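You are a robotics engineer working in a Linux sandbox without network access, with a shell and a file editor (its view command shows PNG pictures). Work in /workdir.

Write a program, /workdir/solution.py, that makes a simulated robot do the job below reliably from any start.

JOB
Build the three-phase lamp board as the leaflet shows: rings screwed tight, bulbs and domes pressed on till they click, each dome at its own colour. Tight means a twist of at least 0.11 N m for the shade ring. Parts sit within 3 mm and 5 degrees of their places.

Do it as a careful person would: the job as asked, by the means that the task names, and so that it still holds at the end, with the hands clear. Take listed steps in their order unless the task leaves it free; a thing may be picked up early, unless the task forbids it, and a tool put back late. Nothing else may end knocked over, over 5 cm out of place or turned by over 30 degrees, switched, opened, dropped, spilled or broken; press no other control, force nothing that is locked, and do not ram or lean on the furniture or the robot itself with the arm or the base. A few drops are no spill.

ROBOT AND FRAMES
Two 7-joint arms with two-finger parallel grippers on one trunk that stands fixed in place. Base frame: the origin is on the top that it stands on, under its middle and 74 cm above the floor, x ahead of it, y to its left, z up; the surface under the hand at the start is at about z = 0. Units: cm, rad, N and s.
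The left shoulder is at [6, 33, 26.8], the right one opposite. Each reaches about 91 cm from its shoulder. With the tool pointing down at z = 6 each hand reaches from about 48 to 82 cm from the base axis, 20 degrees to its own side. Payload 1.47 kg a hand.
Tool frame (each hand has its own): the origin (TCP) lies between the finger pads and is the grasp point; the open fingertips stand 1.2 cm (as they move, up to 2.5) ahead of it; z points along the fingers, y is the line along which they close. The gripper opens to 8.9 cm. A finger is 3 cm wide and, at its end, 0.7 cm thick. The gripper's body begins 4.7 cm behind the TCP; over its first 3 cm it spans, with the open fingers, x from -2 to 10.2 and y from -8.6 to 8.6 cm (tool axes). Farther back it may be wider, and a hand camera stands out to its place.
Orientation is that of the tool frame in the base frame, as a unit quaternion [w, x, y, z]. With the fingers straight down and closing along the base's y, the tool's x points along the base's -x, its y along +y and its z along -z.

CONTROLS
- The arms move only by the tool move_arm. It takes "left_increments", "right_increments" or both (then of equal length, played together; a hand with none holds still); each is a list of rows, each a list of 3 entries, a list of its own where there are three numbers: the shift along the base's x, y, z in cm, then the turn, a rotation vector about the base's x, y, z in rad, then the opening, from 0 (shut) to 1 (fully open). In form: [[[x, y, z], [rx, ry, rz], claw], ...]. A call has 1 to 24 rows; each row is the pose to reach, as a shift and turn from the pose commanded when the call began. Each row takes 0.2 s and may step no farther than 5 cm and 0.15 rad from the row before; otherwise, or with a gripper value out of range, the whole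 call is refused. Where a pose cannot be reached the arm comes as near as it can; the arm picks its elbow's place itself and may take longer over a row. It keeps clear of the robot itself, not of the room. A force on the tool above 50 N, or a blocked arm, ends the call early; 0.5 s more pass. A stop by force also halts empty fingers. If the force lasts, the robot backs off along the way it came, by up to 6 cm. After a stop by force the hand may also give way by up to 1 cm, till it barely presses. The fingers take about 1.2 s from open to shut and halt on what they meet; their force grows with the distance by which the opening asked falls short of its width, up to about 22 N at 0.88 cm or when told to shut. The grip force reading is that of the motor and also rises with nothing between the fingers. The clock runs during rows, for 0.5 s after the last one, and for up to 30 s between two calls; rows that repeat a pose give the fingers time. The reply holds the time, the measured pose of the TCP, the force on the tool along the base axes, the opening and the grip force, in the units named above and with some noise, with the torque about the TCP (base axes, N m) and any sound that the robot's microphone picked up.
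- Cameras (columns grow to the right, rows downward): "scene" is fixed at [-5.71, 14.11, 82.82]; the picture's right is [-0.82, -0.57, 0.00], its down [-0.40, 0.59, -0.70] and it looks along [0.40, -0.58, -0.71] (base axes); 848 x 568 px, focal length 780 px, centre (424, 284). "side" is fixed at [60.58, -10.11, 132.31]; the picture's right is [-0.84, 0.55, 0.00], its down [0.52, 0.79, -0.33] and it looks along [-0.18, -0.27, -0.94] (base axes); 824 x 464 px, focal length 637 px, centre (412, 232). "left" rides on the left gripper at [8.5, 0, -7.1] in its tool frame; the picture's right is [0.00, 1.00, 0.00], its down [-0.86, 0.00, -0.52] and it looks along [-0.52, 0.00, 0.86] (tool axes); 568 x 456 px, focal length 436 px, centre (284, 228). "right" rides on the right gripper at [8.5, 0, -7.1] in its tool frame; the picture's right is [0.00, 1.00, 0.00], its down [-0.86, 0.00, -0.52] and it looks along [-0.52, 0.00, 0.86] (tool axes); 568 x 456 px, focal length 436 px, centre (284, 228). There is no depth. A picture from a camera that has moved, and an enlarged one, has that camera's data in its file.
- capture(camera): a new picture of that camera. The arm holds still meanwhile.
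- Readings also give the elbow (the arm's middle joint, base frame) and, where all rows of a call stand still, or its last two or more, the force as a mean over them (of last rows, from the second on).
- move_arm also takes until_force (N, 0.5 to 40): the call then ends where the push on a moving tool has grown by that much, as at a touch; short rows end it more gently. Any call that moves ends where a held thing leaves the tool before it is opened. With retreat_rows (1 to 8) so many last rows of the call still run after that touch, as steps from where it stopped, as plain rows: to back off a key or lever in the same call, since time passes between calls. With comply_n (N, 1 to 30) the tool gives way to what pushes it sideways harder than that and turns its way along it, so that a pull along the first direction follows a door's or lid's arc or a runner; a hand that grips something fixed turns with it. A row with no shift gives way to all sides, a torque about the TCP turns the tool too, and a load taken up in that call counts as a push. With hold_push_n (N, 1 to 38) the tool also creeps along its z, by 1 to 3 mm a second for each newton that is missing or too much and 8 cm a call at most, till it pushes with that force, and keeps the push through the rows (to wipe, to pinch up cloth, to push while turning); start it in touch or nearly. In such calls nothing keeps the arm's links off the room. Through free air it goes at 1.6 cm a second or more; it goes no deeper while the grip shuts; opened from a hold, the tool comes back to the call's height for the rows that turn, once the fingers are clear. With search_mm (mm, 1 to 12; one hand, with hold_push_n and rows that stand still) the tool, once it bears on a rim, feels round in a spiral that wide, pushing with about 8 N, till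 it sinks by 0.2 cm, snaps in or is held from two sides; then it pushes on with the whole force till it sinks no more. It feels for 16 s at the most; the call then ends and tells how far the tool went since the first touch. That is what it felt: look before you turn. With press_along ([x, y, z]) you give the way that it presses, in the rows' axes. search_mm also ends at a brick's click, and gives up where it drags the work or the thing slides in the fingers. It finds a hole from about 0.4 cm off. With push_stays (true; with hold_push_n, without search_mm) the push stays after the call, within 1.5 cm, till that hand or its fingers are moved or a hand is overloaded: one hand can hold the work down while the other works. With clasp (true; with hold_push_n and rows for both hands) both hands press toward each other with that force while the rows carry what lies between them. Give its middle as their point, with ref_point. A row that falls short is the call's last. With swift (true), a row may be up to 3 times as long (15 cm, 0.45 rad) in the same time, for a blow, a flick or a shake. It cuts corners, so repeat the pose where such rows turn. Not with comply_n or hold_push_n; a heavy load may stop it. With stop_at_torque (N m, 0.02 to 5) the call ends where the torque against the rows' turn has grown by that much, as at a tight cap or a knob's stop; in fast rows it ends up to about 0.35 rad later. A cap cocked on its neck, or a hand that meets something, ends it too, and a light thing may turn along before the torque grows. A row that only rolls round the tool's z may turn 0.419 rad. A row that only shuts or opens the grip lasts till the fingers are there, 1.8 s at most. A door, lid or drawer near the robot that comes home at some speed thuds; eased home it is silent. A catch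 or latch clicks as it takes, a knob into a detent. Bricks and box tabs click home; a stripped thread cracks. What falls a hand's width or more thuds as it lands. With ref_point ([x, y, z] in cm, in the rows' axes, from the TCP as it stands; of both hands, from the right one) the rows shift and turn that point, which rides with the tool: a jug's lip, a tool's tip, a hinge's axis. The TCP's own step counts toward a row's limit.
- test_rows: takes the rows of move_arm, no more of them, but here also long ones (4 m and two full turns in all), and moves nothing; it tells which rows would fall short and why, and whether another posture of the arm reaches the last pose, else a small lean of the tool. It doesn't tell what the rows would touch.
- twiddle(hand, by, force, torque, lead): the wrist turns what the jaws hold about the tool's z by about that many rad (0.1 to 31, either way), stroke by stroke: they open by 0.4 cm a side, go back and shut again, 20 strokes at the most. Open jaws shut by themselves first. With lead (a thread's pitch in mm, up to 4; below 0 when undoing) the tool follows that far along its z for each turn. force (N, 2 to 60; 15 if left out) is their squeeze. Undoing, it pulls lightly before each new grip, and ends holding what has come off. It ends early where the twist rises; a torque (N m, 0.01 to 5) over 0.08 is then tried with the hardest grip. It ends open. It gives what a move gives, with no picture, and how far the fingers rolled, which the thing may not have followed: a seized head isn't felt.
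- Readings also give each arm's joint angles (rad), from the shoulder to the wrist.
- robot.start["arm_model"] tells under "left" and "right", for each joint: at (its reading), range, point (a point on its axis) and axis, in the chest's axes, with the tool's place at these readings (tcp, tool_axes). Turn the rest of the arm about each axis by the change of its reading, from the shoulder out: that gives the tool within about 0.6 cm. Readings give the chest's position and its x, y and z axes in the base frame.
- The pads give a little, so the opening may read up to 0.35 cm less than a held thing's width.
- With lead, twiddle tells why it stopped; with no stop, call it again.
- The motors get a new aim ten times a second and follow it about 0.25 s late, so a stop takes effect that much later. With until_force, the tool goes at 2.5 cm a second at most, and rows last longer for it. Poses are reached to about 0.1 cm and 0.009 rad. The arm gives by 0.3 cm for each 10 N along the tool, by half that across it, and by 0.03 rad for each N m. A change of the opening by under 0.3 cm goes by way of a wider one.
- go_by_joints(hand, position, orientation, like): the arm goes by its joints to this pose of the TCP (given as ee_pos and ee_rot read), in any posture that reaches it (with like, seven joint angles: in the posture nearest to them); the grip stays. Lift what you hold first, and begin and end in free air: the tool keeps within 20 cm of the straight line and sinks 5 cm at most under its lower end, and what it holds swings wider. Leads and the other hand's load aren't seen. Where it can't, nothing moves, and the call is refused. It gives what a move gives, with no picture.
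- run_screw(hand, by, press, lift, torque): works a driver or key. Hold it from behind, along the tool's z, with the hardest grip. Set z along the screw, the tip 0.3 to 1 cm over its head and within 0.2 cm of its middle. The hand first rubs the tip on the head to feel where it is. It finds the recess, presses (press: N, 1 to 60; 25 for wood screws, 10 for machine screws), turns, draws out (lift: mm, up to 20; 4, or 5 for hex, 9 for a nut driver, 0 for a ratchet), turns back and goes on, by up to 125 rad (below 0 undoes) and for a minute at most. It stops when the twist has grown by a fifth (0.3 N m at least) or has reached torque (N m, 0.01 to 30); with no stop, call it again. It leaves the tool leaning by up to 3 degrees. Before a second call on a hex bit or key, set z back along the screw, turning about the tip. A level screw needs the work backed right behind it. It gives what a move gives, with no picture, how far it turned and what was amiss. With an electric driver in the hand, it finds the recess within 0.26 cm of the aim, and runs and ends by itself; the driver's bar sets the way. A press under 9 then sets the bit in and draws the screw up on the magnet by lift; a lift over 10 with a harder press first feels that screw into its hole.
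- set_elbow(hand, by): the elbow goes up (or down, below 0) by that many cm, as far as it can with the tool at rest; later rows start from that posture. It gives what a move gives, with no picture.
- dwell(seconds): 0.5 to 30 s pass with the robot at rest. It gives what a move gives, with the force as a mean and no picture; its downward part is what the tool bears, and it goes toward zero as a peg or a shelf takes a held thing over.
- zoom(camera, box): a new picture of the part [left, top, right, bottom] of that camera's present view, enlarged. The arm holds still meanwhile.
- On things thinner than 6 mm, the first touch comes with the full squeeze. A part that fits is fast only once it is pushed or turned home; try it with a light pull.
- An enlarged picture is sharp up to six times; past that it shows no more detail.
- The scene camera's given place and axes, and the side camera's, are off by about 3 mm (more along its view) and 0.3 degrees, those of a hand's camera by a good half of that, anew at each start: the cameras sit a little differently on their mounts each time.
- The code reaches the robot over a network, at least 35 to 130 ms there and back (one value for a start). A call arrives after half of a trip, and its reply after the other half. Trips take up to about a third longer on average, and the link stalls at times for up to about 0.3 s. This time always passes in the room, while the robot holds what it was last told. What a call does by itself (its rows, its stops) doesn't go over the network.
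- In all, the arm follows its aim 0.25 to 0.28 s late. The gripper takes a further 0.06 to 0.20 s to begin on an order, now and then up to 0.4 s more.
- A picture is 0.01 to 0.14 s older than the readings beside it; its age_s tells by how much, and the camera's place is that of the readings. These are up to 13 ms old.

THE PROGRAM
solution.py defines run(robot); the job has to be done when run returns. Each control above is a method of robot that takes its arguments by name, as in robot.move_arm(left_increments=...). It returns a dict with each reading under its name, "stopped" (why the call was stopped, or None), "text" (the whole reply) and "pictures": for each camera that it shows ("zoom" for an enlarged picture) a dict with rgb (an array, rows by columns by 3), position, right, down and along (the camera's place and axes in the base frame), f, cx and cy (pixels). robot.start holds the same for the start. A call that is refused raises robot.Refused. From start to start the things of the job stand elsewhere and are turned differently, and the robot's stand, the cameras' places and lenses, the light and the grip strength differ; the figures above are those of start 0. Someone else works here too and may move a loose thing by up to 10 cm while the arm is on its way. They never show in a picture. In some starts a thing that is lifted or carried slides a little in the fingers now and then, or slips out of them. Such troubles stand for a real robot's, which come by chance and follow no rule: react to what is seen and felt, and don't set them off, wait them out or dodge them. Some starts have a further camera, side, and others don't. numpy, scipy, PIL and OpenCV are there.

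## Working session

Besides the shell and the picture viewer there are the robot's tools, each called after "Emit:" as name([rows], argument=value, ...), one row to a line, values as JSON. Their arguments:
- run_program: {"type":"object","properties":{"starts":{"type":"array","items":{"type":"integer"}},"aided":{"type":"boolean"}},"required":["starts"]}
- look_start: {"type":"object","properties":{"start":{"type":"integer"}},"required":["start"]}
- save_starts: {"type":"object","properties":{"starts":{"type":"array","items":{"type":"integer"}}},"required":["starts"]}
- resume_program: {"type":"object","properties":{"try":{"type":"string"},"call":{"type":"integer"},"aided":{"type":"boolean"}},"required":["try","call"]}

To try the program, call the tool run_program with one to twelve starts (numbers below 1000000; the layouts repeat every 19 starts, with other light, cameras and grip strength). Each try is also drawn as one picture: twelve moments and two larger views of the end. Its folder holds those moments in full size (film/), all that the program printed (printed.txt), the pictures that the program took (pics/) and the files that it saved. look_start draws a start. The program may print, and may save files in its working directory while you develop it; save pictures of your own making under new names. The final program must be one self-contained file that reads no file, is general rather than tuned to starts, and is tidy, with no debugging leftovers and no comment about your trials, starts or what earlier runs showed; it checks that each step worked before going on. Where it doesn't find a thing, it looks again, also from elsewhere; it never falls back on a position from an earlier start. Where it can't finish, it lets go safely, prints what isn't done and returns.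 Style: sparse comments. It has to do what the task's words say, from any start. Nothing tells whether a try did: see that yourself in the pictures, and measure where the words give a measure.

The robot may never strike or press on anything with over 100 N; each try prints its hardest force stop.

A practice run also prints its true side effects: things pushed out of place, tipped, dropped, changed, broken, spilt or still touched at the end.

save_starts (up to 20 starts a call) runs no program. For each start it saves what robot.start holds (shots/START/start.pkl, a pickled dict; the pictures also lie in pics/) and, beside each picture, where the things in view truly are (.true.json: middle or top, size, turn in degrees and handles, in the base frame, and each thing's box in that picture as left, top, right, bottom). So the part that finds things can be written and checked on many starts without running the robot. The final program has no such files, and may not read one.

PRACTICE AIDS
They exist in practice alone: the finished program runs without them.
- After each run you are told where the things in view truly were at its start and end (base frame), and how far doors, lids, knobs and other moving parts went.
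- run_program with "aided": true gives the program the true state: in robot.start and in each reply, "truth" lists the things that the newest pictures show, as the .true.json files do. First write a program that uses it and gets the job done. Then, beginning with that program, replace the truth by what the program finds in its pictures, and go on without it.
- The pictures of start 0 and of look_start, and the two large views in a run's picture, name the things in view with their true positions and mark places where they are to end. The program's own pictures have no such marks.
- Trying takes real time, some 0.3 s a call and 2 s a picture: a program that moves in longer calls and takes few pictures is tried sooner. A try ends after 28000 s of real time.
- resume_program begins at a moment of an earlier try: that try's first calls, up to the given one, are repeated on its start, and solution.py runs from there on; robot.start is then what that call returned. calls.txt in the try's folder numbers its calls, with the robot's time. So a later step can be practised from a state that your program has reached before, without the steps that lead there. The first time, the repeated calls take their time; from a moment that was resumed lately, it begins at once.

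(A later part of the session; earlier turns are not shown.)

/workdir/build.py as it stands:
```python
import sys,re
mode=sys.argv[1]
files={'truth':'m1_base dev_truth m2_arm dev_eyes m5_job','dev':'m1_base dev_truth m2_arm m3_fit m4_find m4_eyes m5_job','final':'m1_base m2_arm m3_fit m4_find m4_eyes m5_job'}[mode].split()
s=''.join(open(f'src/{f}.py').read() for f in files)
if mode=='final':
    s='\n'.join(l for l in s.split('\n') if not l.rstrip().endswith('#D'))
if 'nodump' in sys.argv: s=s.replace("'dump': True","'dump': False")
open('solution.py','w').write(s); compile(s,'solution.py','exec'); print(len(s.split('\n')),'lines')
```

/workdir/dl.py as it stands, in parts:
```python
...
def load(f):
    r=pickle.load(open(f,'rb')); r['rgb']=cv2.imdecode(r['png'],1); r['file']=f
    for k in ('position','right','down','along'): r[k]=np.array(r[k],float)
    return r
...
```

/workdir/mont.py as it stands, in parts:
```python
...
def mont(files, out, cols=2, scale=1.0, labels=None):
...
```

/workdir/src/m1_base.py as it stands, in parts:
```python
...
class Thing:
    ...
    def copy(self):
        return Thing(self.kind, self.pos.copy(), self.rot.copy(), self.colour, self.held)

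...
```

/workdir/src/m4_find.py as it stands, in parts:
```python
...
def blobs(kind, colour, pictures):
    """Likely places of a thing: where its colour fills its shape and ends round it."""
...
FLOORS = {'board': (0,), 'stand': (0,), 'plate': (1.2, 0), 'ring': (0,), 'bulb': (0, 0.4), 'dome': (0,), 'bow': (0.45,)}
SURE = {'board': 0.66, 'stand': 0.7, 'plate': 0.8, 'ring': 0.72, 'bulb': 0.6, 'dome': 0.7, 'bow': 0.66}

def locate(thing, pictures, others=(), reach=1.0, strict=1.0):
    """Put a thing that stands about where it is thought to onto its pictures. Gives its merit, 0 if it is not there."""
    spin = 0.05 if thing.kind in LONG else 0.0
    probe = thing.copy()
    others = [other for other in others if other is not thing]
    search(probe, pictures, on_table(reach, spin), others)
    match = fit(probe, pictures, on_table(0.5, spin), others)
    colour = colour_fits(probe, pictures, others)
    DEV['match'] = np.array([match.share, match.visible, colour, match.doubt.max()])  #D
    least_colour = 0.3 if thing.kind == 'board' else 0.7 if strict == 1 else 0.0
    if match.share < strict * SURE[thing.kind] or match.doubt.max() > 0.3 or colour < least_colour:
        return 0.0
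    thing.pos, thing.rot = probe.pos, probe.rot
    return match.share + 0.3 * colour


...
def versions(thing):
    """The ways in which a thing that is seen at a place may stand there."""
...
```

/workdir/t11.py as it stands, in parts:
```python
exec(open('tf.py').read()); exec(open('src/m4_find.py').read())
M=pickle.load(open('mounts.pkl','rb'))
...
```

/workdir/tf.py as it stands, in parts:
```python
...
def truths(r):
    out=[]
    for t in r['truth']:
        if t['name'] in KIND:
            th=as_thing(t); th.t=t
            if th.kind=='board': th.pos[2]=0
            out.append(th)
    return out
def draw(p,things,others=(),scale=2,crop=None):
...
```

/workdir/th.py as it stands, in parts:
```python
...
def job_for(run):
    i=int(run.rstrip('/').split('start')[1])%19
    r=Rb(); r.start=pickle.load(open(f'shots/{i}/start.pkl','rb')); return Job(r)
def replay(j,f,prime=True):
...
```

```bash
cd /workdir && cat src/m5_job.py
```

```text
# ---------------------------------------------------------------- the job

# Width between the pads, opening to come down with, height of the fingertips on the part.
GRIP = {'plate': (5.6, 7.2, -0.45), 'ring': (3.95, 5.3, 0.25), 'bulb': (2.1, 3.5, 2.3),
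        'dome': (3.35, 4.8, 2.0), 'bow': (1.4, 3.4, 10.6)}
# Height of a part's underside over its seat: clear of what it may first touch, and where the fit gets tight.
ENTRY = {'plate': 3.6, 'ring': 2.8, 'bulb': 2.8, 'dome': 5.2, 'bow': 4.2}
NARROW = {'plate': 1.7, 'ring': 0.9, 'bulb': 1.3, 'dome': 1.3, 'bow': 2.6}
CARRY = 13.2
RING_HOME, RING_GRIP, RING_OPENING = 4.4, 7.25, 5.0
TIGHT = 0.25
STILL = [0.0, 0.0, 0.0]
DOWN = [0.0, 0.0, -1.0]


def grasp(kind, pitch, offset, floor):
    """The tool's pose in the frame of a part whose underside is `floor` above the table."""
    width, _, height = GRIP[kind]
    if kind in LONG:
        height = max(height - 0.5 * pitch, 0.1 - floor)
    rot, side = facing(0, pitch), np.copysign(1, pitch)
    corner = np.array([offset - side * min(1.5, 0.25 / np.tan(abs(pitch) + 1e-6)), 0, height])
    return corner + 1.5 * side * rot[:, 0] - fingertip(width) * rot[:, 2], rot


def grasp_styles(kind):
    """Cost, lean, shift along the part and slant of the way up, the plainest first."""
    offsets = (0, 6, -6) if kind == 'plate' else (0,)
    pitches = (0, 0.25) if kind == 'bow' else (0, 0.25, 0.5, 0.75)
    styles = [(2 * pitch + 0.1 * abs(offset) + 4 * slant, pitch, offset, slant)
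              for pitch in pitches for offset in offsets for slant in ((0, 0.35) if pitch > 0.3 else (0,))]
    if kind not in LONG:
        styles += [(1.2, 0, 0.8, 0), (1.2, 0, -0.8, 0), (1.1, -0.2, 0, 0), (1.6, -0.2, 0.6, 0)]
    return sorted(styles)


def spun(place, hold):
    """The tool's poses for a part at `place` that is held as `hold`, over the part's symmetries."""
    spins = [rz(angle) for angle in headings(2 if place.kind in LONG else 24)]
    return [(place.at(spin @ hold[0]), place.rot @ spin @ hold[1]) for spin in spins]


def nearest(place, hold, rot):
    """Of those poses, the one that is turned least from `rot`."""
    if place.kind in LONG:
        return min(spun(place, hold), key=lambda pose: norm(rotvec(pose[1] @ rot.T)))
    between = place.rot.T @ rot @ hold[1].T
    spin = rz(np.arctan2(between[1, 0] - between[0, 1], between[0, 0] + between[1, 1]))
    return place.at(spin @ hold[0]), place.rot @ spin @ hold[1]


@dataclass(eq=False)
class Grasp:
    score: float
    plans: list
    poses: list
    ways: list
    hold: tuple
    opening: float
    style: tuple


class Job:
    def __init__(self, robot):
        self.room = Room()
        self.body = Body(robot, self.room)
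        self.eyes = Eyes(self.body, self.room)
        self.fitted = {}
        self.turned = dict.fromkeys(HOLDERS, 0.0)
        self.hand = 'right'
        self.origin = None
        self.confirmed = False
        self.failures = 0
        self.barred = set()

    @property
    def board(self):
        return self.eyes.board

    def seat(self, kind, place):
        return Thing(kind, self.board.at([place, 0, SEAT[kind]]), self.board.rot)

    def holding(self, hand):
        part = self.body.part[hand]
        return bool(part) and self.body.width(hand) > 0.5 * GRIP[part.kind][0]

    def watch_board(self, pictures):
        """Measure the board again; False if the hand had to go and look for it."""
        if self.eyes.measure_board(pictures) or self.confirmed:
            self.confirmed = False
            return True
        before = self.board.copy()
        self.eyes.seek_board()
        self.confirmed = norm(self.board.at([10, 0, 0]) - before.at([10, 0, 0])) < 0.4
        return False

    # -- picking up

    def seat_plans(self, hand, seat, hold, need=1.0):
        """Plans to stand over the seat with the part, and the tool's poses where it is let go."""
        poses = spun(seat, hold)
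        pos, rot = poses[0]
        short = max(0.0, BOARD_TOP + 0.9 - pos[2] + fingertip(3) + 1.5 * abs(rot[2, 0])) * (seat.kind == 'plate')
        stops = [(pos + short * UP, rot) for pos, rot in poses]
        rise = (CARRY - seat.pos[2] - short) * UP
        load = load_balls(seat.kind, hold)
        return self.body.plans(hand, stops, GRIP[seat.kind][0] + 0.8, rise, load, need=need), stops

    def choose_grasp(self, thing, seat):
        """The hand and grasp that suit both the part's place and its seat; with less room if need be."""
        width, opening, _ = GRIP[thing.kind]
        for opening, need in ((opening, 1.0), (width + 0.9, 0.9), (width + 0.7, 0.3)):
            best = None
            for cost, pitch, offset, slant in grasp_styles(thing.kind):
                if best and best.score > 3.4 - cost:
                    break
                hold = grasp(thing.kind, pitch, offset, thing.pos[2])
                poses = spun(thing, hold)
                ways = [UP - slant * unit(rot[:, 2] * [1, 1, 0]) for _, rot in poses]
                rises = (CARRY - thing.pos[2]) * np.array(ways)
                costs = [self.eyes.crowding(thing, pos, rot, opening) for pos, rot in poses]
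                for hand in HANDS:
                    style = (hand, pitch, offset, slant, need)
                    if style in self.barred:
                        continue
                    picks = self.body.plans(hand, poses, opening, rises, skip=[thing], costs=costs, need=need)
                    puts = picks and self.seat_plans(hand, seat, hold, need)[0]
                    if puts:
                        score = min(picks[0].score, puts[0].score) - cost - 0.5 * (hand not in self.eyes.calibrated)
                        if best is None or score > best.score:
                            best = Grasp(score, picks, poses, ways, hold, opening, style)
            if best:
                log('  grasp', thing.kind, thing.pos, best.plans[0].hand, round(best.score, 1), best.hold[0], opening, best.ways[0], np.round(best.plans[0].q, 2))  #D
                return best
        self.barred.clear()
        raise Lost(f'the {thing.kind} cannot be reached')

    def reach_for(self, thing, seat):
        """Come down to just over a part, following it if it is moved. Gives the grasping pose and the way up."""
        body, eyes = self.body, self.eyes
        above = HEIGHT[thing.kind] - GRIP[thing.kind][2] + 0.8
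        unseen = 0
        for _ in range(8):
            chosen = self.choose_grasp(thing, seat)
            hand = self.hand = chosen.plans[0].hand
            eyes.calibrate(hand)
            body.set_width(hand, chosen.opening)
            try:
                choice = body.take(chosen.plans, chosen.poses).choice
            except NoWay:
                self.barred.add(chosen.style)
                log('  NoWay', chosen.style)  #D
                continue
            (pos, rot), way, hover = chosen.poses[choice], chosen.ways[choice], body.pos(hand)
            pictures = [eyes.shoot(hand, 'hover_' + thing.kind)]
            if not eyes.refine(thing, pictures):
                raise Lost(f'the {thing.kind} is not where it was')
            goal = nearest(thing, chosen.hold, rot)
            if norm(goal[0] - pos) > 1.0 or norm(rotvec(goal[1] @ rot.T)) > 0.15:
                continue
            pos, rot = goal
            body.move(hand, pos + above * way, rot)
            body.settle(hand, pos + above * way, rot, 0.12)
            if eyes.confirm(thing, pictures + [eyes.shoot(hand, 'low_' + thing.kind)]) or unseen:
                pos, rot = nearest(thing, chosen.hold, rot)
                body.settle(hand, pos + above * way, rot, 0.12)
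                return pos, rot, way
            unseen += 1
            body.move(hand, hover)
        raise Trouble(f'the hand does not get to the {thing.kind}')

    def pick(self, thing, seat):
        """Take a part up to carrying height."""
        body = self.body
        pos, rot, way = self.reach_for(thing, seat)
        hand = self.hand
        if body.move(hand, pos, rot, step=0.4, until_force=5) and body.pos(hand)[2] > pos[2] + 0.25:
            raise Lost(f'the fingers met something beside the {thing.kind}')
        body.set_width(hand, 0)
        feel(body, hand, f'grip {body.pos(hand) - pos}')  #D
        if abs(body.width(hand) - GRIP[thing.kind][0]) > 0.3:
            raise Lost(f'the fingers did not close on the {thing.kind}')
        pos, rot = body.pos(hand), body.rot(hand)
        across = rot[:, 1]
        thing.pos = thing.pos + across * ((pos - thing.pos) @ across)
        thing.rot = turn(np.cross(UP, across) * -across[2]) @ rz(heading_of(rot))
        self.origin = thing.copy()
        self.room.things.remove(thing)
        body.attach(hand, thing)
        body.move(hand, pos + 1.5 * UP, rot, step=0.5)
        body.move(hand, pos + (CARRY - self.origin.pos[2]) * way, rot)

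    # -- putting on

    def check_hold(self, hand, pictures, from_side=False):
        """Measure the part in the fingers, more thoroughly if it has slid there."""
        eyes, kind = self.eyes, self.body.part[hand].kind
        if not self.holding(hand):
            raise Lost(f'the {kind} has slipped out')
        before = self.body.part[hand]
        moved = None if from_side else eyes.measure_hold(hand, pictures)
        if moved is None or moved > 0.3:
            self.body.attach(hand, before)
            if kind != 'ring':
                pictures = pictures + eyes.side_looks(hand)
            if eyes.measure_hold(hand, pictures, slid=True) is None:
                raise Trouble(f'the {kind} is not seen in the fingers')

    def bring(self, hand, place):
        """Carry the part to just over its seat; gives the tool's pose with the part on the seat."""
        body, eyes, kind = self.body, self.eyes, self.body.part[hand].kind

        def goal():
            return nearest(self.seat(kind, place), body.hold[hand], body.rot(hand))

        for attempt in range(5):
            for need in (1.0, 0.3):
                plans, stops = self.seat_plans(hand, self.seat(kind, place), body.hold[hand], need)
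                if plans:
                    break
            body.take(plans, stops)
            hover, planned = body.pos(hand), goal()
            pictures = [eyes.shoot(hand, 'over_' + kind)]
            if not self.watch_board(pictures):
                continue
            self.check_hold(hand, pictures)
            pos, rot = goal()
            if norm(pos - planned[0]) > 1.5 or norm(rotvec(rot @ planned[1].T)) > 0.15:
                continue
            entry = ENTRY[kind] * UP
            body.move(hand, pos + entry, rot, step=1.0)
            body.settle(hand, pos + entry, rot)
            pictures = [eyes.shoot(hand, 'entry_' + kind)]
            if eyes.measure_board(pictures, 0.5) or attempt:
                self.check_hold(hand, pictures, from_side=kind == 'bow')
                pos, rot = goal()
                body.settle(hand, pos + entry, rot)
                return pos, rot
            body.move(hand, hover)
        raise Trouble('the board keeps moving')

    def lower(self, hand, pos, rot, heights):
        """Go down in stages, so that the arm's drift is taken out on the way; True if something is touched."""
        for height in heights:
            touched = self.body.move(hand, pos + height * UP, rot, step=0.2, until_force=3)
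            feel(self.body, hand, f'lower {self.body.pos(hand) - pos}')  #D
            if touched:
                return True
        return self.body.state[hand + '_wrist_force'][2] > 2

    def insert(self, hand, pos, rot):
        """Lower the part onto its seat, feeling for the way where it catches."""
        body, kind = self.body, self.body.part[hand].kind

        def height():
            return body.pos(hand)[2] - pos[2]

        def press(force, rows, **options):
            body.play(hand, [[STILL, STILL, 0]] * rows, hold_push_n=force, press_along=DOWN, **options)
            feel(body, hand, f'insert {body.pos(hand) - pos}')  #D

        body.heard = ''
        if not self.lower(hand, pos, rot, [*(NARROW[kind] + np.array([1.2, 0.8, 0.45, 0.15])), -0.6]):
            raise Trouble(f'the {kind} met nothing at its seat')
        feel(body, hand, f'insert {body.pos(hand) - pos}')  #D
        if kind == 'bow' and height() > NARROW[kind] + 0.15 and self.failures < 2:
            raise Trouble('the legs of the bow miss their holes')
        slack = 1.1 if kind == 'plate' else 0.45
        caught = height() > slack
        for attempt in range(7):
            if height() < slack:
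                break
            if attempt % 2:
                press(8, 2, search_mm=4)
            else:
                press(8, 6)
        else:
            raise Trouble(f'the {kind} does not go on')
        if kind == 'bow' and caught:
            self.check_hold(hand, [self.eyes.shoot(hand, 'seated_bow')], from_side=True)
            if norm(body.part[hand].pos - self.seat(kind, 0).pos) > 0.6:
                raise Trouble('the legs of the bow are not in their holes')
        if kind in ('bulb', 'dome'):
            for force in (11, 16, 22):
                press(force, 5)
                if 'snap' in body.heard:
                    break
            else:
                raise Trouble(f'the {kind} does not click')
            body.move(hand, body.pos(hand) + 0.4 * UP)

    def let_go(self, hand, width, rise):
        body = self.body
        part = body.part[hand] and body.detach(hand)
        body.set_width(hand, width + 1.0)
        body.move(hand, body.pos(hand) + 2 * UP, step=0.7)
        body.move(hand, body.pos(hand) + (rise - 2) * UP)
        return part

    def inspect(self, part, hand):
        """How far a part on the board stands above its seat, looking again from elsewhere if in doubt."""
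        pictures = [self.eyes.shoot(hand, 'done_' + part.kind)]
        if self.watch_board(pictures):
            height = self.eyes.height_over(part, pictures)
            if height is not None and height < 0.3:
                return height
        pictures = self.eyes.view(part.pos, 24, (-0.2, 0.0))
        self.watch_board(pictures)
        self.confirmed = False
        return self.eyes.height_over(part, pictures)

    def fit(self, kind, place):
        """Put a part on; a part that is in the hand already is used."""
        colour = self.eyes.labels[place] if kind == 'dome' else ''
        if not self.body.part[self.hand]:
            seat = self.seat(kind, place)
            things = [thing for thing in self.room.all(kind) if not thing.fitted and thing.colour == colour]
            if not things:
                raise Lost(f'the {colour or "next"} {kind} is not in sight')
            self.pick(min(things, key=lambda thing: norm(thing.pos - seat.pos)), seat)
        hand = self.hand
        self.insert(hand, *self.bring(hand, place))
        part, seat = self.let_go(hand, GRIP[kind][0], CARRY - SEAT[kind]), self.seat(kind, place)
        part.pos, part.rot, part.fitted = seat.pos, seat.rot, True
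        self.room.things.append(part)
        if kind in ('bulb', 'dome'):
            self.eyes.measure_board([self.eyes.shoot(hand, 'done_' + kind)])
        else:
            height = self.inspect(part, hand)
            if height is None:
                self.room.things.remove(part)
                raise Lost(f'the {kind} is not on its seat')
            if height > 0.4:
                part.pos, part.fitted = part.pos + height * UP, False
                raise Trouble(f'the {kind} stands too high')
        self.fitted[kind, place] = part

    # -- screwing

    def plan_strokes(self, ring):
        """Hand, posture over the ring and length of a clockwise stroke from there."""
        body, best = self.body, None
        poses = [(ring.pos * [1, 1, 0] + RING_GRIP * UP, facing(heading)) for heading in headings(8)]
        for hand in (self.hand, OTHER[self.hand]):
            arm, other = body.arms[hand], body.rest[OTHER[hand]]
            for plan in body.plans(hand, poses, RING_OPENING, 8 * UP, skip=[ring])[:8]:
                pos, rot = poses[plan.choice]
                low = np.repeat(arm.solve(pos[None], rot[None], plan.q[None])[0], 58, 0)
                low[:, 6] = arm.sign * np.linspace(-2.85, 2.85, 58)
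                gap = body.clearance(hand, low, RING_OPENING, skip=[ring], other=other)
                high = np.c_[np.tile(plan.q[:6], (58, 1)), low[:, 6]]
                gap = np.minimum(gap, body.clearance(hand, high, RING_OPENING, other=other))
                for steps in (19, 14, 9):
                    worst = np.lib.stride_tricks.sliding_window_view(np.minimum(gap, 2.0), steps + 2).min(1)
                    first = np.argmax(worst - 0.02 * np.abs(high[:len(worst), 6] - body.joints(hand)[6]))
                    score = worst[first] + 0.1 * steps + 0.5 * plan.score + 0.4 * (hand == self.hand)
                    if worst[first] > 1 and (best is None or score > best[0]):
                        best = score, hand, high[first], 0.1 * steps
        if best is None:
            raise Trouble('there is no room to turn the ring')
        return best[1:]

    def tighten(self, kind, place):
        body, eyes, ring = self.body, self.eyes, self.fitted[kind, place]
        for _ in range(4):
            hand, q, stroke = self.plan_strokes(ring)
            self.hand = hand
            eyes.calibrate(hand)
            body.set_width(hand, RING_OPENING)
            body.take([Plan(hand, 0, q, 0)])
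            if self.watch_board([eyes.shoot(hand, 'tighten')]):
                break
        else:
            raise Trouble('the board keeps moving')
        pos, rot = self.board.at([place, 0, RING_GRIP]), facing(heading_of(body.rot(hand)))
        body.move(hand, pos + 2.6 * UP, rot)
        body.settle(hand, pos + 2.6 * UP, rot, 0.1)
        if body.move(hand, pos, rot, step=0.4, until_force=4):
            raise Trouble('the fingers do not get down beside the ring')
        count = int(np.ceil(stroke / 0.08))
        rows = [[STILL, [0, 0, -stroke * k / count], 0] for k in range(1, count + 1)]
        seated = False
        for _ in range(int(20 / stroke) + 4):
            body.settle(hand, pos, rot, 0.1)
            body.set_width(hand, 0)
            if abs(body.width(hand) - GRIP[kind][0]) > 0.25:
                raise Trouble('the fingers did not close on the ring')
            if seated and self.snug(hand, stroke):
                break
            seated = not seated and body.play(hand, rows, hold_push_n=6, stop_at_torque=0.12)
            self.turned[place] += wrap(heading_of(rot) - heading_of(body.rot(hand)))
            feel(body, hand, f'stroke {self.turned[place]:.1f} {seated}')  #D
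            body.set_width(hand, RING_OPENING)
            body.move(hand, pos, rot)
        else:
            raise Trouble('the ring does not get tight')
        self.let_go(hand, GRIP[kind][0], CARRY - RING_HOME)
        ring.pos[2] = RING_HOME
        height = self.inspect(ring, hand)
        if self.turned[place] < 11 and (height is None or height > 0.2):
            raise Trouble('the ring is not screwed home')

    def snug(self, hand, stroke):
        """Turn on in small steps, pressing so that the board stays put; True once the twist is there."""
        body, twists = self.body, [0.0] * 4
        for _ in range(int(stroke / 0.05)):
            body.play(hand, [[STILL, [0, 0, -0.05], 0]] * 2, hold_push_n=9)
            twists.append(body.twist(hand))
            feel(body, hand, 'snug')  #D
            if body.pos(hand)[2] < RING_GRIP - 0.35:
                return False
            if (twists[-1] > TIGHT and twists[-2] > TIGHT - 0.06) or np.mean(twists[-4:]) > TIGHT - 0.07:
                return True
        return False

    # -- the whole

    def withdraw(self):
        """Bring the working hand up, with its part if it still has it."""
        body, hand = self.body, self.hand
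        if body.part[hand] and not self.holding(hand):
            body.detach(hand)
        part = body.part[hand]
        rise = CARRY - part.pos[2] if part else 17 - body.pos(hand)[2]
        if not part and body.claw[hand] == 0:
            body.set_width(hand, body.width(hand) + 1.2)
        if rise > 0.5:
            body.move(hand, body.pos(hand) + rise * UP, step=1.0)

    def put_back(self):
        """Set the held part down where it was taken from."""
        body, hand = self.body, self.hand
        part, place = body.part[hand], self.origin
        poses = spun(place, body.hold[hand])
        plans = body.plans(hand, poses, GRIP[part.kind][0] + 1, (CARRY - place.pos[2]) * UP, body.load[hand], need=0.3)
        pos, rot = poses[body.take(plans, poses).choice]
        body.move(hand, pos + 4.5 * UP, rot)
        body.settle(hand, pos + 4.5 * UP, rot)
        body.move(hand, pos - 0.5 * UP, rot, step=0.25, until_force=3)
        self.let_go(hand, GRIP[part.kind][0], CARRY)
        self.room.things.append(Thing(part.kind, place.pos, rz(heading_of(place.rot)), part.colour))

    def attempt(self, step, *arguments):
        """Run a step, setting things right and trying again when it fails; True if it worked."""
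        lost = False
        self.barred.clear()
        for self.failures in range(8):
            try:
                if self.failures:
                    held = self.body.part[self.hand]
                    self.withdraw()
                    lost |= bool(held) and not self.body.part[self.hand]
                    if self.body.part[self.hand] and (lost or self.failures % 3 == 0):
                        self.put_back()
                    if lost:
                        self.eyes.survey()
                        lost = False
                log('STEP', step.__name__, arguments)  #D
                step(*arguments)
                return True
            except Exception as trouble:
                print('Trouble:', trouble)
                if not isinstance(trouble, Trouble): log('EXCEPTION', __import__('traceback').format_exc())  #D
                log('TROUBLE', trouble)  #D
                lost |= isinstance(trouble, Lost)
        return False

    def leave(self):
        self.withdraw()
        if self.body.part[self.hand]:
            self.put_back()
        for hand in HANDS:
            self.body.park(hand)

    def build(self):
        steps = [(self.fit, 'plate', 0.0)]
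        for place in HOLDERS:
            steps += [(self.fit, 'ring', place), (self.tighten, 'ring', place)]
        steps += [(self.fit, kind, place) for kind in ('bulb', 'dome') for place in HOLDERS]
        steps += [(self.fit, 'bow', 0.0)]
        if self.attempt(self.eyes.explore):
            while steps and self.attempt(*steps[0]):
                del steps[0]
        self.attempt(self.leave)
        for step, kind, place in steps:
            print(f'Not done: {step.__name__} the {kind} at {place:+.0f} cm along the board')
        if not steps:
            print('The lamp board is built.')


def run(robot):
    Job(robot).build()
```

```bash
cd /workdir && cat t37.py th.py t25.py t34.py
```

```text
from th import *
import tf
tf.log=lambda *w: None
for run in sys.argv[1:]:
    fs=sorted(glob.glob(run+'/d*_view.pkl'))[:4]
    if len(fs)<4: continue
    j=job_for(run); pics=[replay(j,f) for f in fs]
    g=sorted(glob.glob(run+'/d*_hover_plate.pkl'))
    if not g: continue
    m=pickle.load(open(g[0],'rb'))['mounts']
    for p in pics: p.mount=m[p.r['camera']]
    T={(t.kind,tuple(t.pos.round())):t for p in pics for t in truths(p.r)}.values(); j.room.right_edge=-90; j.room.leaflets=[(-200,200,60)]
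    known=[t for t in T if t.kind=='board'][:1]; out=[]
    for kind in ('plate','stand'):
        f=find(kind,'',pics,j.room,known)[:1]; t=[t for t in T if t.kind==kind][0]
        if f: locate(f[0].copy(),pics,known)
        out.append(f'{kind} '+(f'{f[0].pos-t.pos} {DEV["match"]}' if f else 'MISSING')); known+=f
    print(run[5:],*out)
# replay of dumped pictures with the state they were taken in
from t13 import *
def job_for(run):
    i=int(run.rstrip('/').split('start')[1])%19
    r=Rb(); r.start=pickle.load(open(f'shots/{i}/start.pkl','rb')); return Job(r)
def replay(j,f,prime=True):
    d=load(f); setstate(j.body,d); DEV['truth']=d['truth']
    for c,m in (d['mounts'] or {}).items(): j.eyes.mounts[c]=m.copy()
    if prime and d['camera'] not in j.eyes.greys:
        for g in sorted(glob.glob(os.path.dirname(f)+'/d*.pkl')):
            if g>=f or len(j.eyes.greys.get(d['camera'],[]))>=9: break
            e=pickle.load(open(g,'rb'))
            if e['camera']==d['camera']: e=load(g); setstate(j.body,e); j.eyes.develop(e['camera'],e)
        setstate(j.body,d)
    th=[Thing(k,p.copy(),r.copy(),c,h) for k,p,r,c,h in d['things']]
    for t in th[1:]: t.fitted=not t.held and t.pos[2]>1.4 and norm((t.pos-th[0].pos)[:2])<7
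    j.room.things[:]=[t for t in th if not t.held]
    for h in HANDS: j.body.part[h]=j.body.hold[h]=j.body.load[h]=None
    for t in th:
        if t.held: j.body.attach(min(HANDS,key=lambda h:norm(j.body.pos(h)-t.pos)),t)
    p=j.eyes.develop(d['camera'],d); p.r=d
    return p
import tf
def log(*w): print(*w)
tf.log=log
from th import *
def prep(run,k=-1):
    j=job_for(run); f=sorted(glob.glob(run+'/d*.pkl'))[k]; replay(j,f)
    l=[x for x in open(run+'/log.txt') if '  room ' in x][-1].split('room ')[1].split(' ',2)
    j.room.right_edge,j.room.far_wall,j.room.leaflets=float(l[0]),float(l[1]),eval(l[2]); j.room.unknown=[]
    j.body.choose_rest(); j.eyes.bare=np.ones((len(XS),len(YS)),bool); j.eyes.calibrated=set(HANDS)
    return j
if __name__=='__main__':
  for run,kind,place in (('runs/027_start11','dome',6.),('runs/027_start16','ring',6.)):
    j=prep(run); b=j.body
    thing=[t for t in j.room.all(kind) if not t.fitted][0]; seat=j.seat(kind,place); print(versus(thing))
    for opening,need in ((GRIP[kind][1],1),(GRIP[kind][0]+.7,.3)):
      for cost,pitch,offset,slant in grasp_styles(kind):
        hold=grasp(kind,pitch,offset,0); poses=spun(thing,hold)
        ways=[UP-slant*unit(rot[:,2]*[1,1,0]) for _,rot in poses]
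        print(need,pitch,offset,slant,[(h,len(b.plans(h,poses,opening,CARRY*np.array(ways),skip=[thing],need=need)),len(j.seat_plans(h,seat,hold,need)[0])) for h in HANDS])
from th import *
import tf
ims=[]
for run in sys.argv[1:]:
    j=job_for(run); fs=sorted(glob.glob(run+'/d*_view.pkl'))[:4]
    pics=[replay(j,f) for f in fs]
    T=[t for p in pics for t in truths(p.r) if t.kind=='plate'][0]; print(T.pos)
    for g in blobs('plate','',pics)[:3]:
        for v in versions(g):
            m=locate(v,pics,[]); print(g.pos,v.pos,round(m,2),DEV['match'])
    ims+=[draw(p,[T],(),1) for p in pics]
mont(ims,'v/a.png',4,0.8)
```

```bash
cd /workdir && cat t13.py && cat > t38.py <<'EOF'
from th import *
import tf
tf.log=lambda *w: None
ims=[]
for run in sys.argv[1:]:
    fs=sorted(glob.glob(run+'/d*_view.pkl'))[:4]
    j=job_for(run); pics=[replay(j,f) for f in fs]
    g=sorted(glob.glob(run+'/d*_hover_plate.pkl'))
    m=pickle.load(open(g[0],'rb'))['mounts']
    for p in pics: p.mount=m[p.r['camera']]
    T={(t.kind,tuple(t.pos.round())):t for p in pics for t in truths(p.r)}.values(); j.room.right_edge=-90; j.room.leaflets=[(-200,200,60)]
    known=[t for t in T if t.kind=='board'][:1]
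    P=[t for t in T if t.kind=='plate'][0]; print(P.pos)
    for g in blobs('plate','',pics)[:3]:
        for v in versions(g):
            mm=locate(v,pics,known); print(g.pos,v.pos,round(mm,2),DEV['match'])
    for p in pics:
        v=P.copy(); locate(v,[p],known); print('  single',DEV['match'], v.pos-P.pos)
    ims+=[draw(p,[P],(),1) for p in pics]
mont(ims,'v/a.png',4,0.8)
EOF
python3 t38.py runs/032_start11 runs/032_start34
```

```text
from tf import *
LAYOUTS=eval(open('src_aided/dev_eyes.py').readline().split('=',1)[1])
class Rb: pass
def mk(i):
    r=Rb(); r.start=pickle.load(open(f'shots/{i}/start.pkl','rb')); room=Room(); b=Body(r,room); e=Eyes(b,room)
    return r,room,b,e
def setstate(b,r):
    for h,(pos,rot,w,q) in r['hands'].items():
        b.state[h+'_ee_pos']=pos; b.state[h+'_ee_rot']=np.roll(Rotation.from_matrix(rot).as_quat(),1); b.state[h+'_gripper_width']=w; b.state[h+'_joint angles']=q
def topmap(pics,table,room,true):
    views=top_views(pics,0,lambda p:p.smooth)
    im=sum(v*s[...,None] for v,s in views)/np.maximum(1,sum(s for v,s in views))[...,None]
    im=np.clip(im*1.3,0,255).astype(np.uint8)[...,::-1].copy()
    im[table]=im[table]*0.6+np.array([0,70,0])
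    def P(x,y): return (int((y-YS[0])/CELL),int((x-XS[0])/CELL))
    cv2.line(im,P(-12,room.right_edge),P(80,room.right_edge),(0,0,255),1)
    cv2.line(im,P(room.far_wall,-100),P(room.far_wall,70),(0,0,255),1)
    for lo,hi,f in room.leaflets: cv2.line(im,P(f,lo),P(f,hi),(0,0,255),2)
    lo,hi,f=true[2]; cv2.line(im,P(f,lo),P(f,hi),(255,255,0),1);cv2.line(im,P(-12,true[1]),P(80,true[1]),(255,255,0),1)
    return np.ascontiguousarray(im[::-1,::-1])
if __name__=='__main__':
  ims=[];ims2=[]
  for i in range(19):
    r,room,b,e=mk(i); t0=time.time()
    pics=[e.develop(c,d) for c,d in r.start['pictures'].items()]
    pics=[p for p,c in zip(pics,r.start['pictures']) if len(table_samples(p,room))>60 and c not in sys.argv]
    tb=map_room(room,pics)
    print(i,LAYOUTS[i][1:],'|',room.right_edge,room.far_wall,np.round([l for l in room.leaflets if l[1]-l[0]>2.5 or l[2]<52],0).astype(int).tolist(),round(time.time()-t0,1))
    ims.append(topmap(pics,tb,room,LAYOUTS[i]))
    run=[x for x in RUNS if x.endswith(f'start{i}')]
    if run:
        for f in sorted(glob.glob(run[0]+'/d*_survey.pkl'))[:4]:
            d=load(f); setstate(b,d); pics.append(e.develop(d['camera'],d))
        tb=map_room(room,pics)
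        print('      ->',room.right_edge,room.far_wall,np.round([l for l in room.leaflets if l[1]-l[0]>2.5 or l[2]<52],0).astype(int).tolist())
        ims2.append(topmap(pics,tb,room,LAYOUTS[i]))
  mont(ims,'v/a.png',4,0.7); mont(ims2,'v/b.png',4,0.7)
[ 20.6 -15.5   1.2]
[ 20.5 -15.5   0. ] [ 20.5 -15.5   1.2] 0.0 [0.78 0.56 1.   0.04]
[ 20.5 -15.5   0. ] [ 20.5 -15.5   0. ] 0.0 [0.72 0.59 1.   0.05]
[ 20. -21.   0.] [ 20.  -21.    1.2] 0.0 [0.54 0.52 0.71 0.08]
[ 20. -21.   0.] [ 20. -21.   0.] 0.0 [0.49 0.55 0.68 0.09]
[ 21. -10.   0.] [ 21.  -10.    1.2] 0.0 [0.52 0.58 0.69 0.09]
[ 21. -10.   0.] [ 21. -10.   0.] 0.0 [0.42 0.61 0.67 0.08]
  single [0.99 1.   1.   0.04] [0.01 0.11 0.  ]
  single [1.   0.13 1.   0.28] [-0.21  0.12  0.  ]
  single [1.   0.24 1.   0.2 ] [-0.28  0.11  0.  ]
  single [0.98 0.82 1.   0.05] [-0.15  0.02  0.  ]
[ 19.4 -31.3   1.2]
[ 19.5  -31.25   0.  ] [ 19.5  -31.25   1.2 ] 0.0 [0.94 0.49 0.62 0.04]
[ 19.5  -31.25   0.  ] [ 19.5  -31.25   0.  ] 0.0 [0.81 0.52 0.68 0.05]
[ 18.25 -25.5    0.  ] [ 18.25 -25.5    1.2 ] 0.0 [0.6  0.5  0.32 0.07]
[ 18.25 -25.5    0.  ] [ 18.25 -25.5    0.  ] 0.0 [0.57 0.54 0.35 0.09]
[ 20.75 -36.75   0.  ] [ 20.75 -36.75   1.2 ] 0.0 [0.61 0.46 0.43 0.06]
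[ 20.75 -36.75   0.  ] [ 20.75 -36.75   0.  ] 0.0 [0.56 0.49 0.43 0.08]
  single [1.   1.   0.33 0.04] [0. 0. 0.]
  single [1.   0.3  1.   0.09] [-0.27  0.02  0.  ]
  single [0. 0. 1. 1.] [0. 0. 0.]
  single [0.99 0.57 1.   0.09] [-0.06 -0.01  0.  ]
```

```bash
cd /workdir && python3 - <<'EOF'
import re
s=open('src/m4_find.py').read()
s=s.replace("'plate': 0.8, 'ring': 0.72","'plate': 0.72, 'ring': 0.72")
s=s.replace("least_colour = 0.3 if thing.kind == 'board' else 0.7 if strict == 1 else 0.0","least_colour = 0.3 if thing.kind in ('board', 'plate') else 0.7 if strict == 1 else 0.0")
open('src/m4_find.py','w').write(s)
EOF
python3 build.py dev && cat tf.py | head -30; python3 t37.py runs/032_* 2>&1 | cut -c1-170
```

```text
1983 lines
# offline harness
import glob,pickle,time,sys,os
src=''.join(open(f'/workdir/src/{f}.py').read() for f in ['m1_base','dev_truth','m2_arm','m3_fit']+['m4_find','m4_eyes']+['m5_job'])
exec(compile(src,'all','exec'))
from dl import load,bgr
from mont import mont
RUNS=sorted(glob.glob('runs/023_start*'),key=lambda s:int(s.split('start')[1]))+['runs/022_start3']
def pic(r,mounts=None):
    p=Picture(r,None if mounts is None else mounts.get(r['camera'])); p.r=r
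    if r['camera'] in HANDS:
        pos,rot,w,q=r['hands'][r['camera']]
        p.covers=[(Thing('hand',pos,rot),[faces(x) for x in finger_pieces(w)])]
    return p
def truths(r):
    out=[]
    for t in r['truth']:
        if t['name'] in KIND:
            th=as_thing(t); th.t=t
            if th.kind=='board': th.pos[2]=0
            out.append(th)
    return out
def draw(p,things,others=(),scale=2,crop=None):
    im=cv2.resize(np.ascontiguousarray(p.rgb[:,:,::-1]),None,fx=scale,fy=scale,interpolation=cv2.INTER_CUBIC)
    allp=[]
    for t in things:
        o=Outline(p,t,others)
        if not len(o.local): continue
        off,sure=o.offsets(2); uv=(p.project(t.at(o.local))+0.5)*scale-0.5
        allp.append(uv)
        for q,d,s in zip(uv,off,sure):
032_start11 plate [0.   0.09 0.  ] [0.86 0.56 1.   0.04] stand [0.02 0.11 0.  ] [0.93 0.35 1.   0.05]
032_start16 plate [0.09 0.01 0.  ] [0.95 0.51 1.   0.04] stand [ 0.01 -0.12  0.  ] [0.81 0.38 0.8  0.05]
032_start17 plate [0.03 0.14 0.  ] [0.93 0.57 1.   0.04] stand [0.02 0.06 0.  ] [0.87 0.39 1.   0.05]
032_start19 plate [-0.14 -0.06  0.  ] [0.98 0.49 1.   0.03] stand [-0.16 -0.04  0.  ] [0.79 0.39 0.89 0.05]
032_start22 plate [0.04 0.08 0.  ] [0.96 0.5  1.   0.04] stand [0.32 0.   0.  ] [0.95 0.38 1.   0.07]
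032_start26 plate [-0.05  0.01  0.  ] [0.92 0.64 1.   0.04] stand [-0.02  0.03  0.  ] [0.96 0.32 1.   0.06]
032_start31 plate [0.07 0.04 0.  ] [0.98 0.52 1.   0.03] stand [-0.08  0.05  0.  ] [0.96 0.32 1.   0.07]
032_start34 plate [0.06 0.06 0.  ] [0.94 0.49 0.62 0.04] stand [ 0.03 -0.03  0.  ] [0.94 0.35 1.   0.06]
032_start48 plate [-0.14  0.07  0.  ] [0.84 0.64 1.   0.04] stand [ 0.21 -0.04  0.  ] [0.84 0.33 1.   0.07]
032_start52 plate [-0.   -0.02  0.  ] [0.96 0.41 1.   0.04] stand [-0.1  -0.13  0.  ] [0.87 0.33 1.   0.06]
032_start75 plate [-0.02 -0.    0.  ] [0.95 0.53 1.   0.04] stand [0.08 0.01 0.  ] [0.92 0.35 1.   0.06]
```

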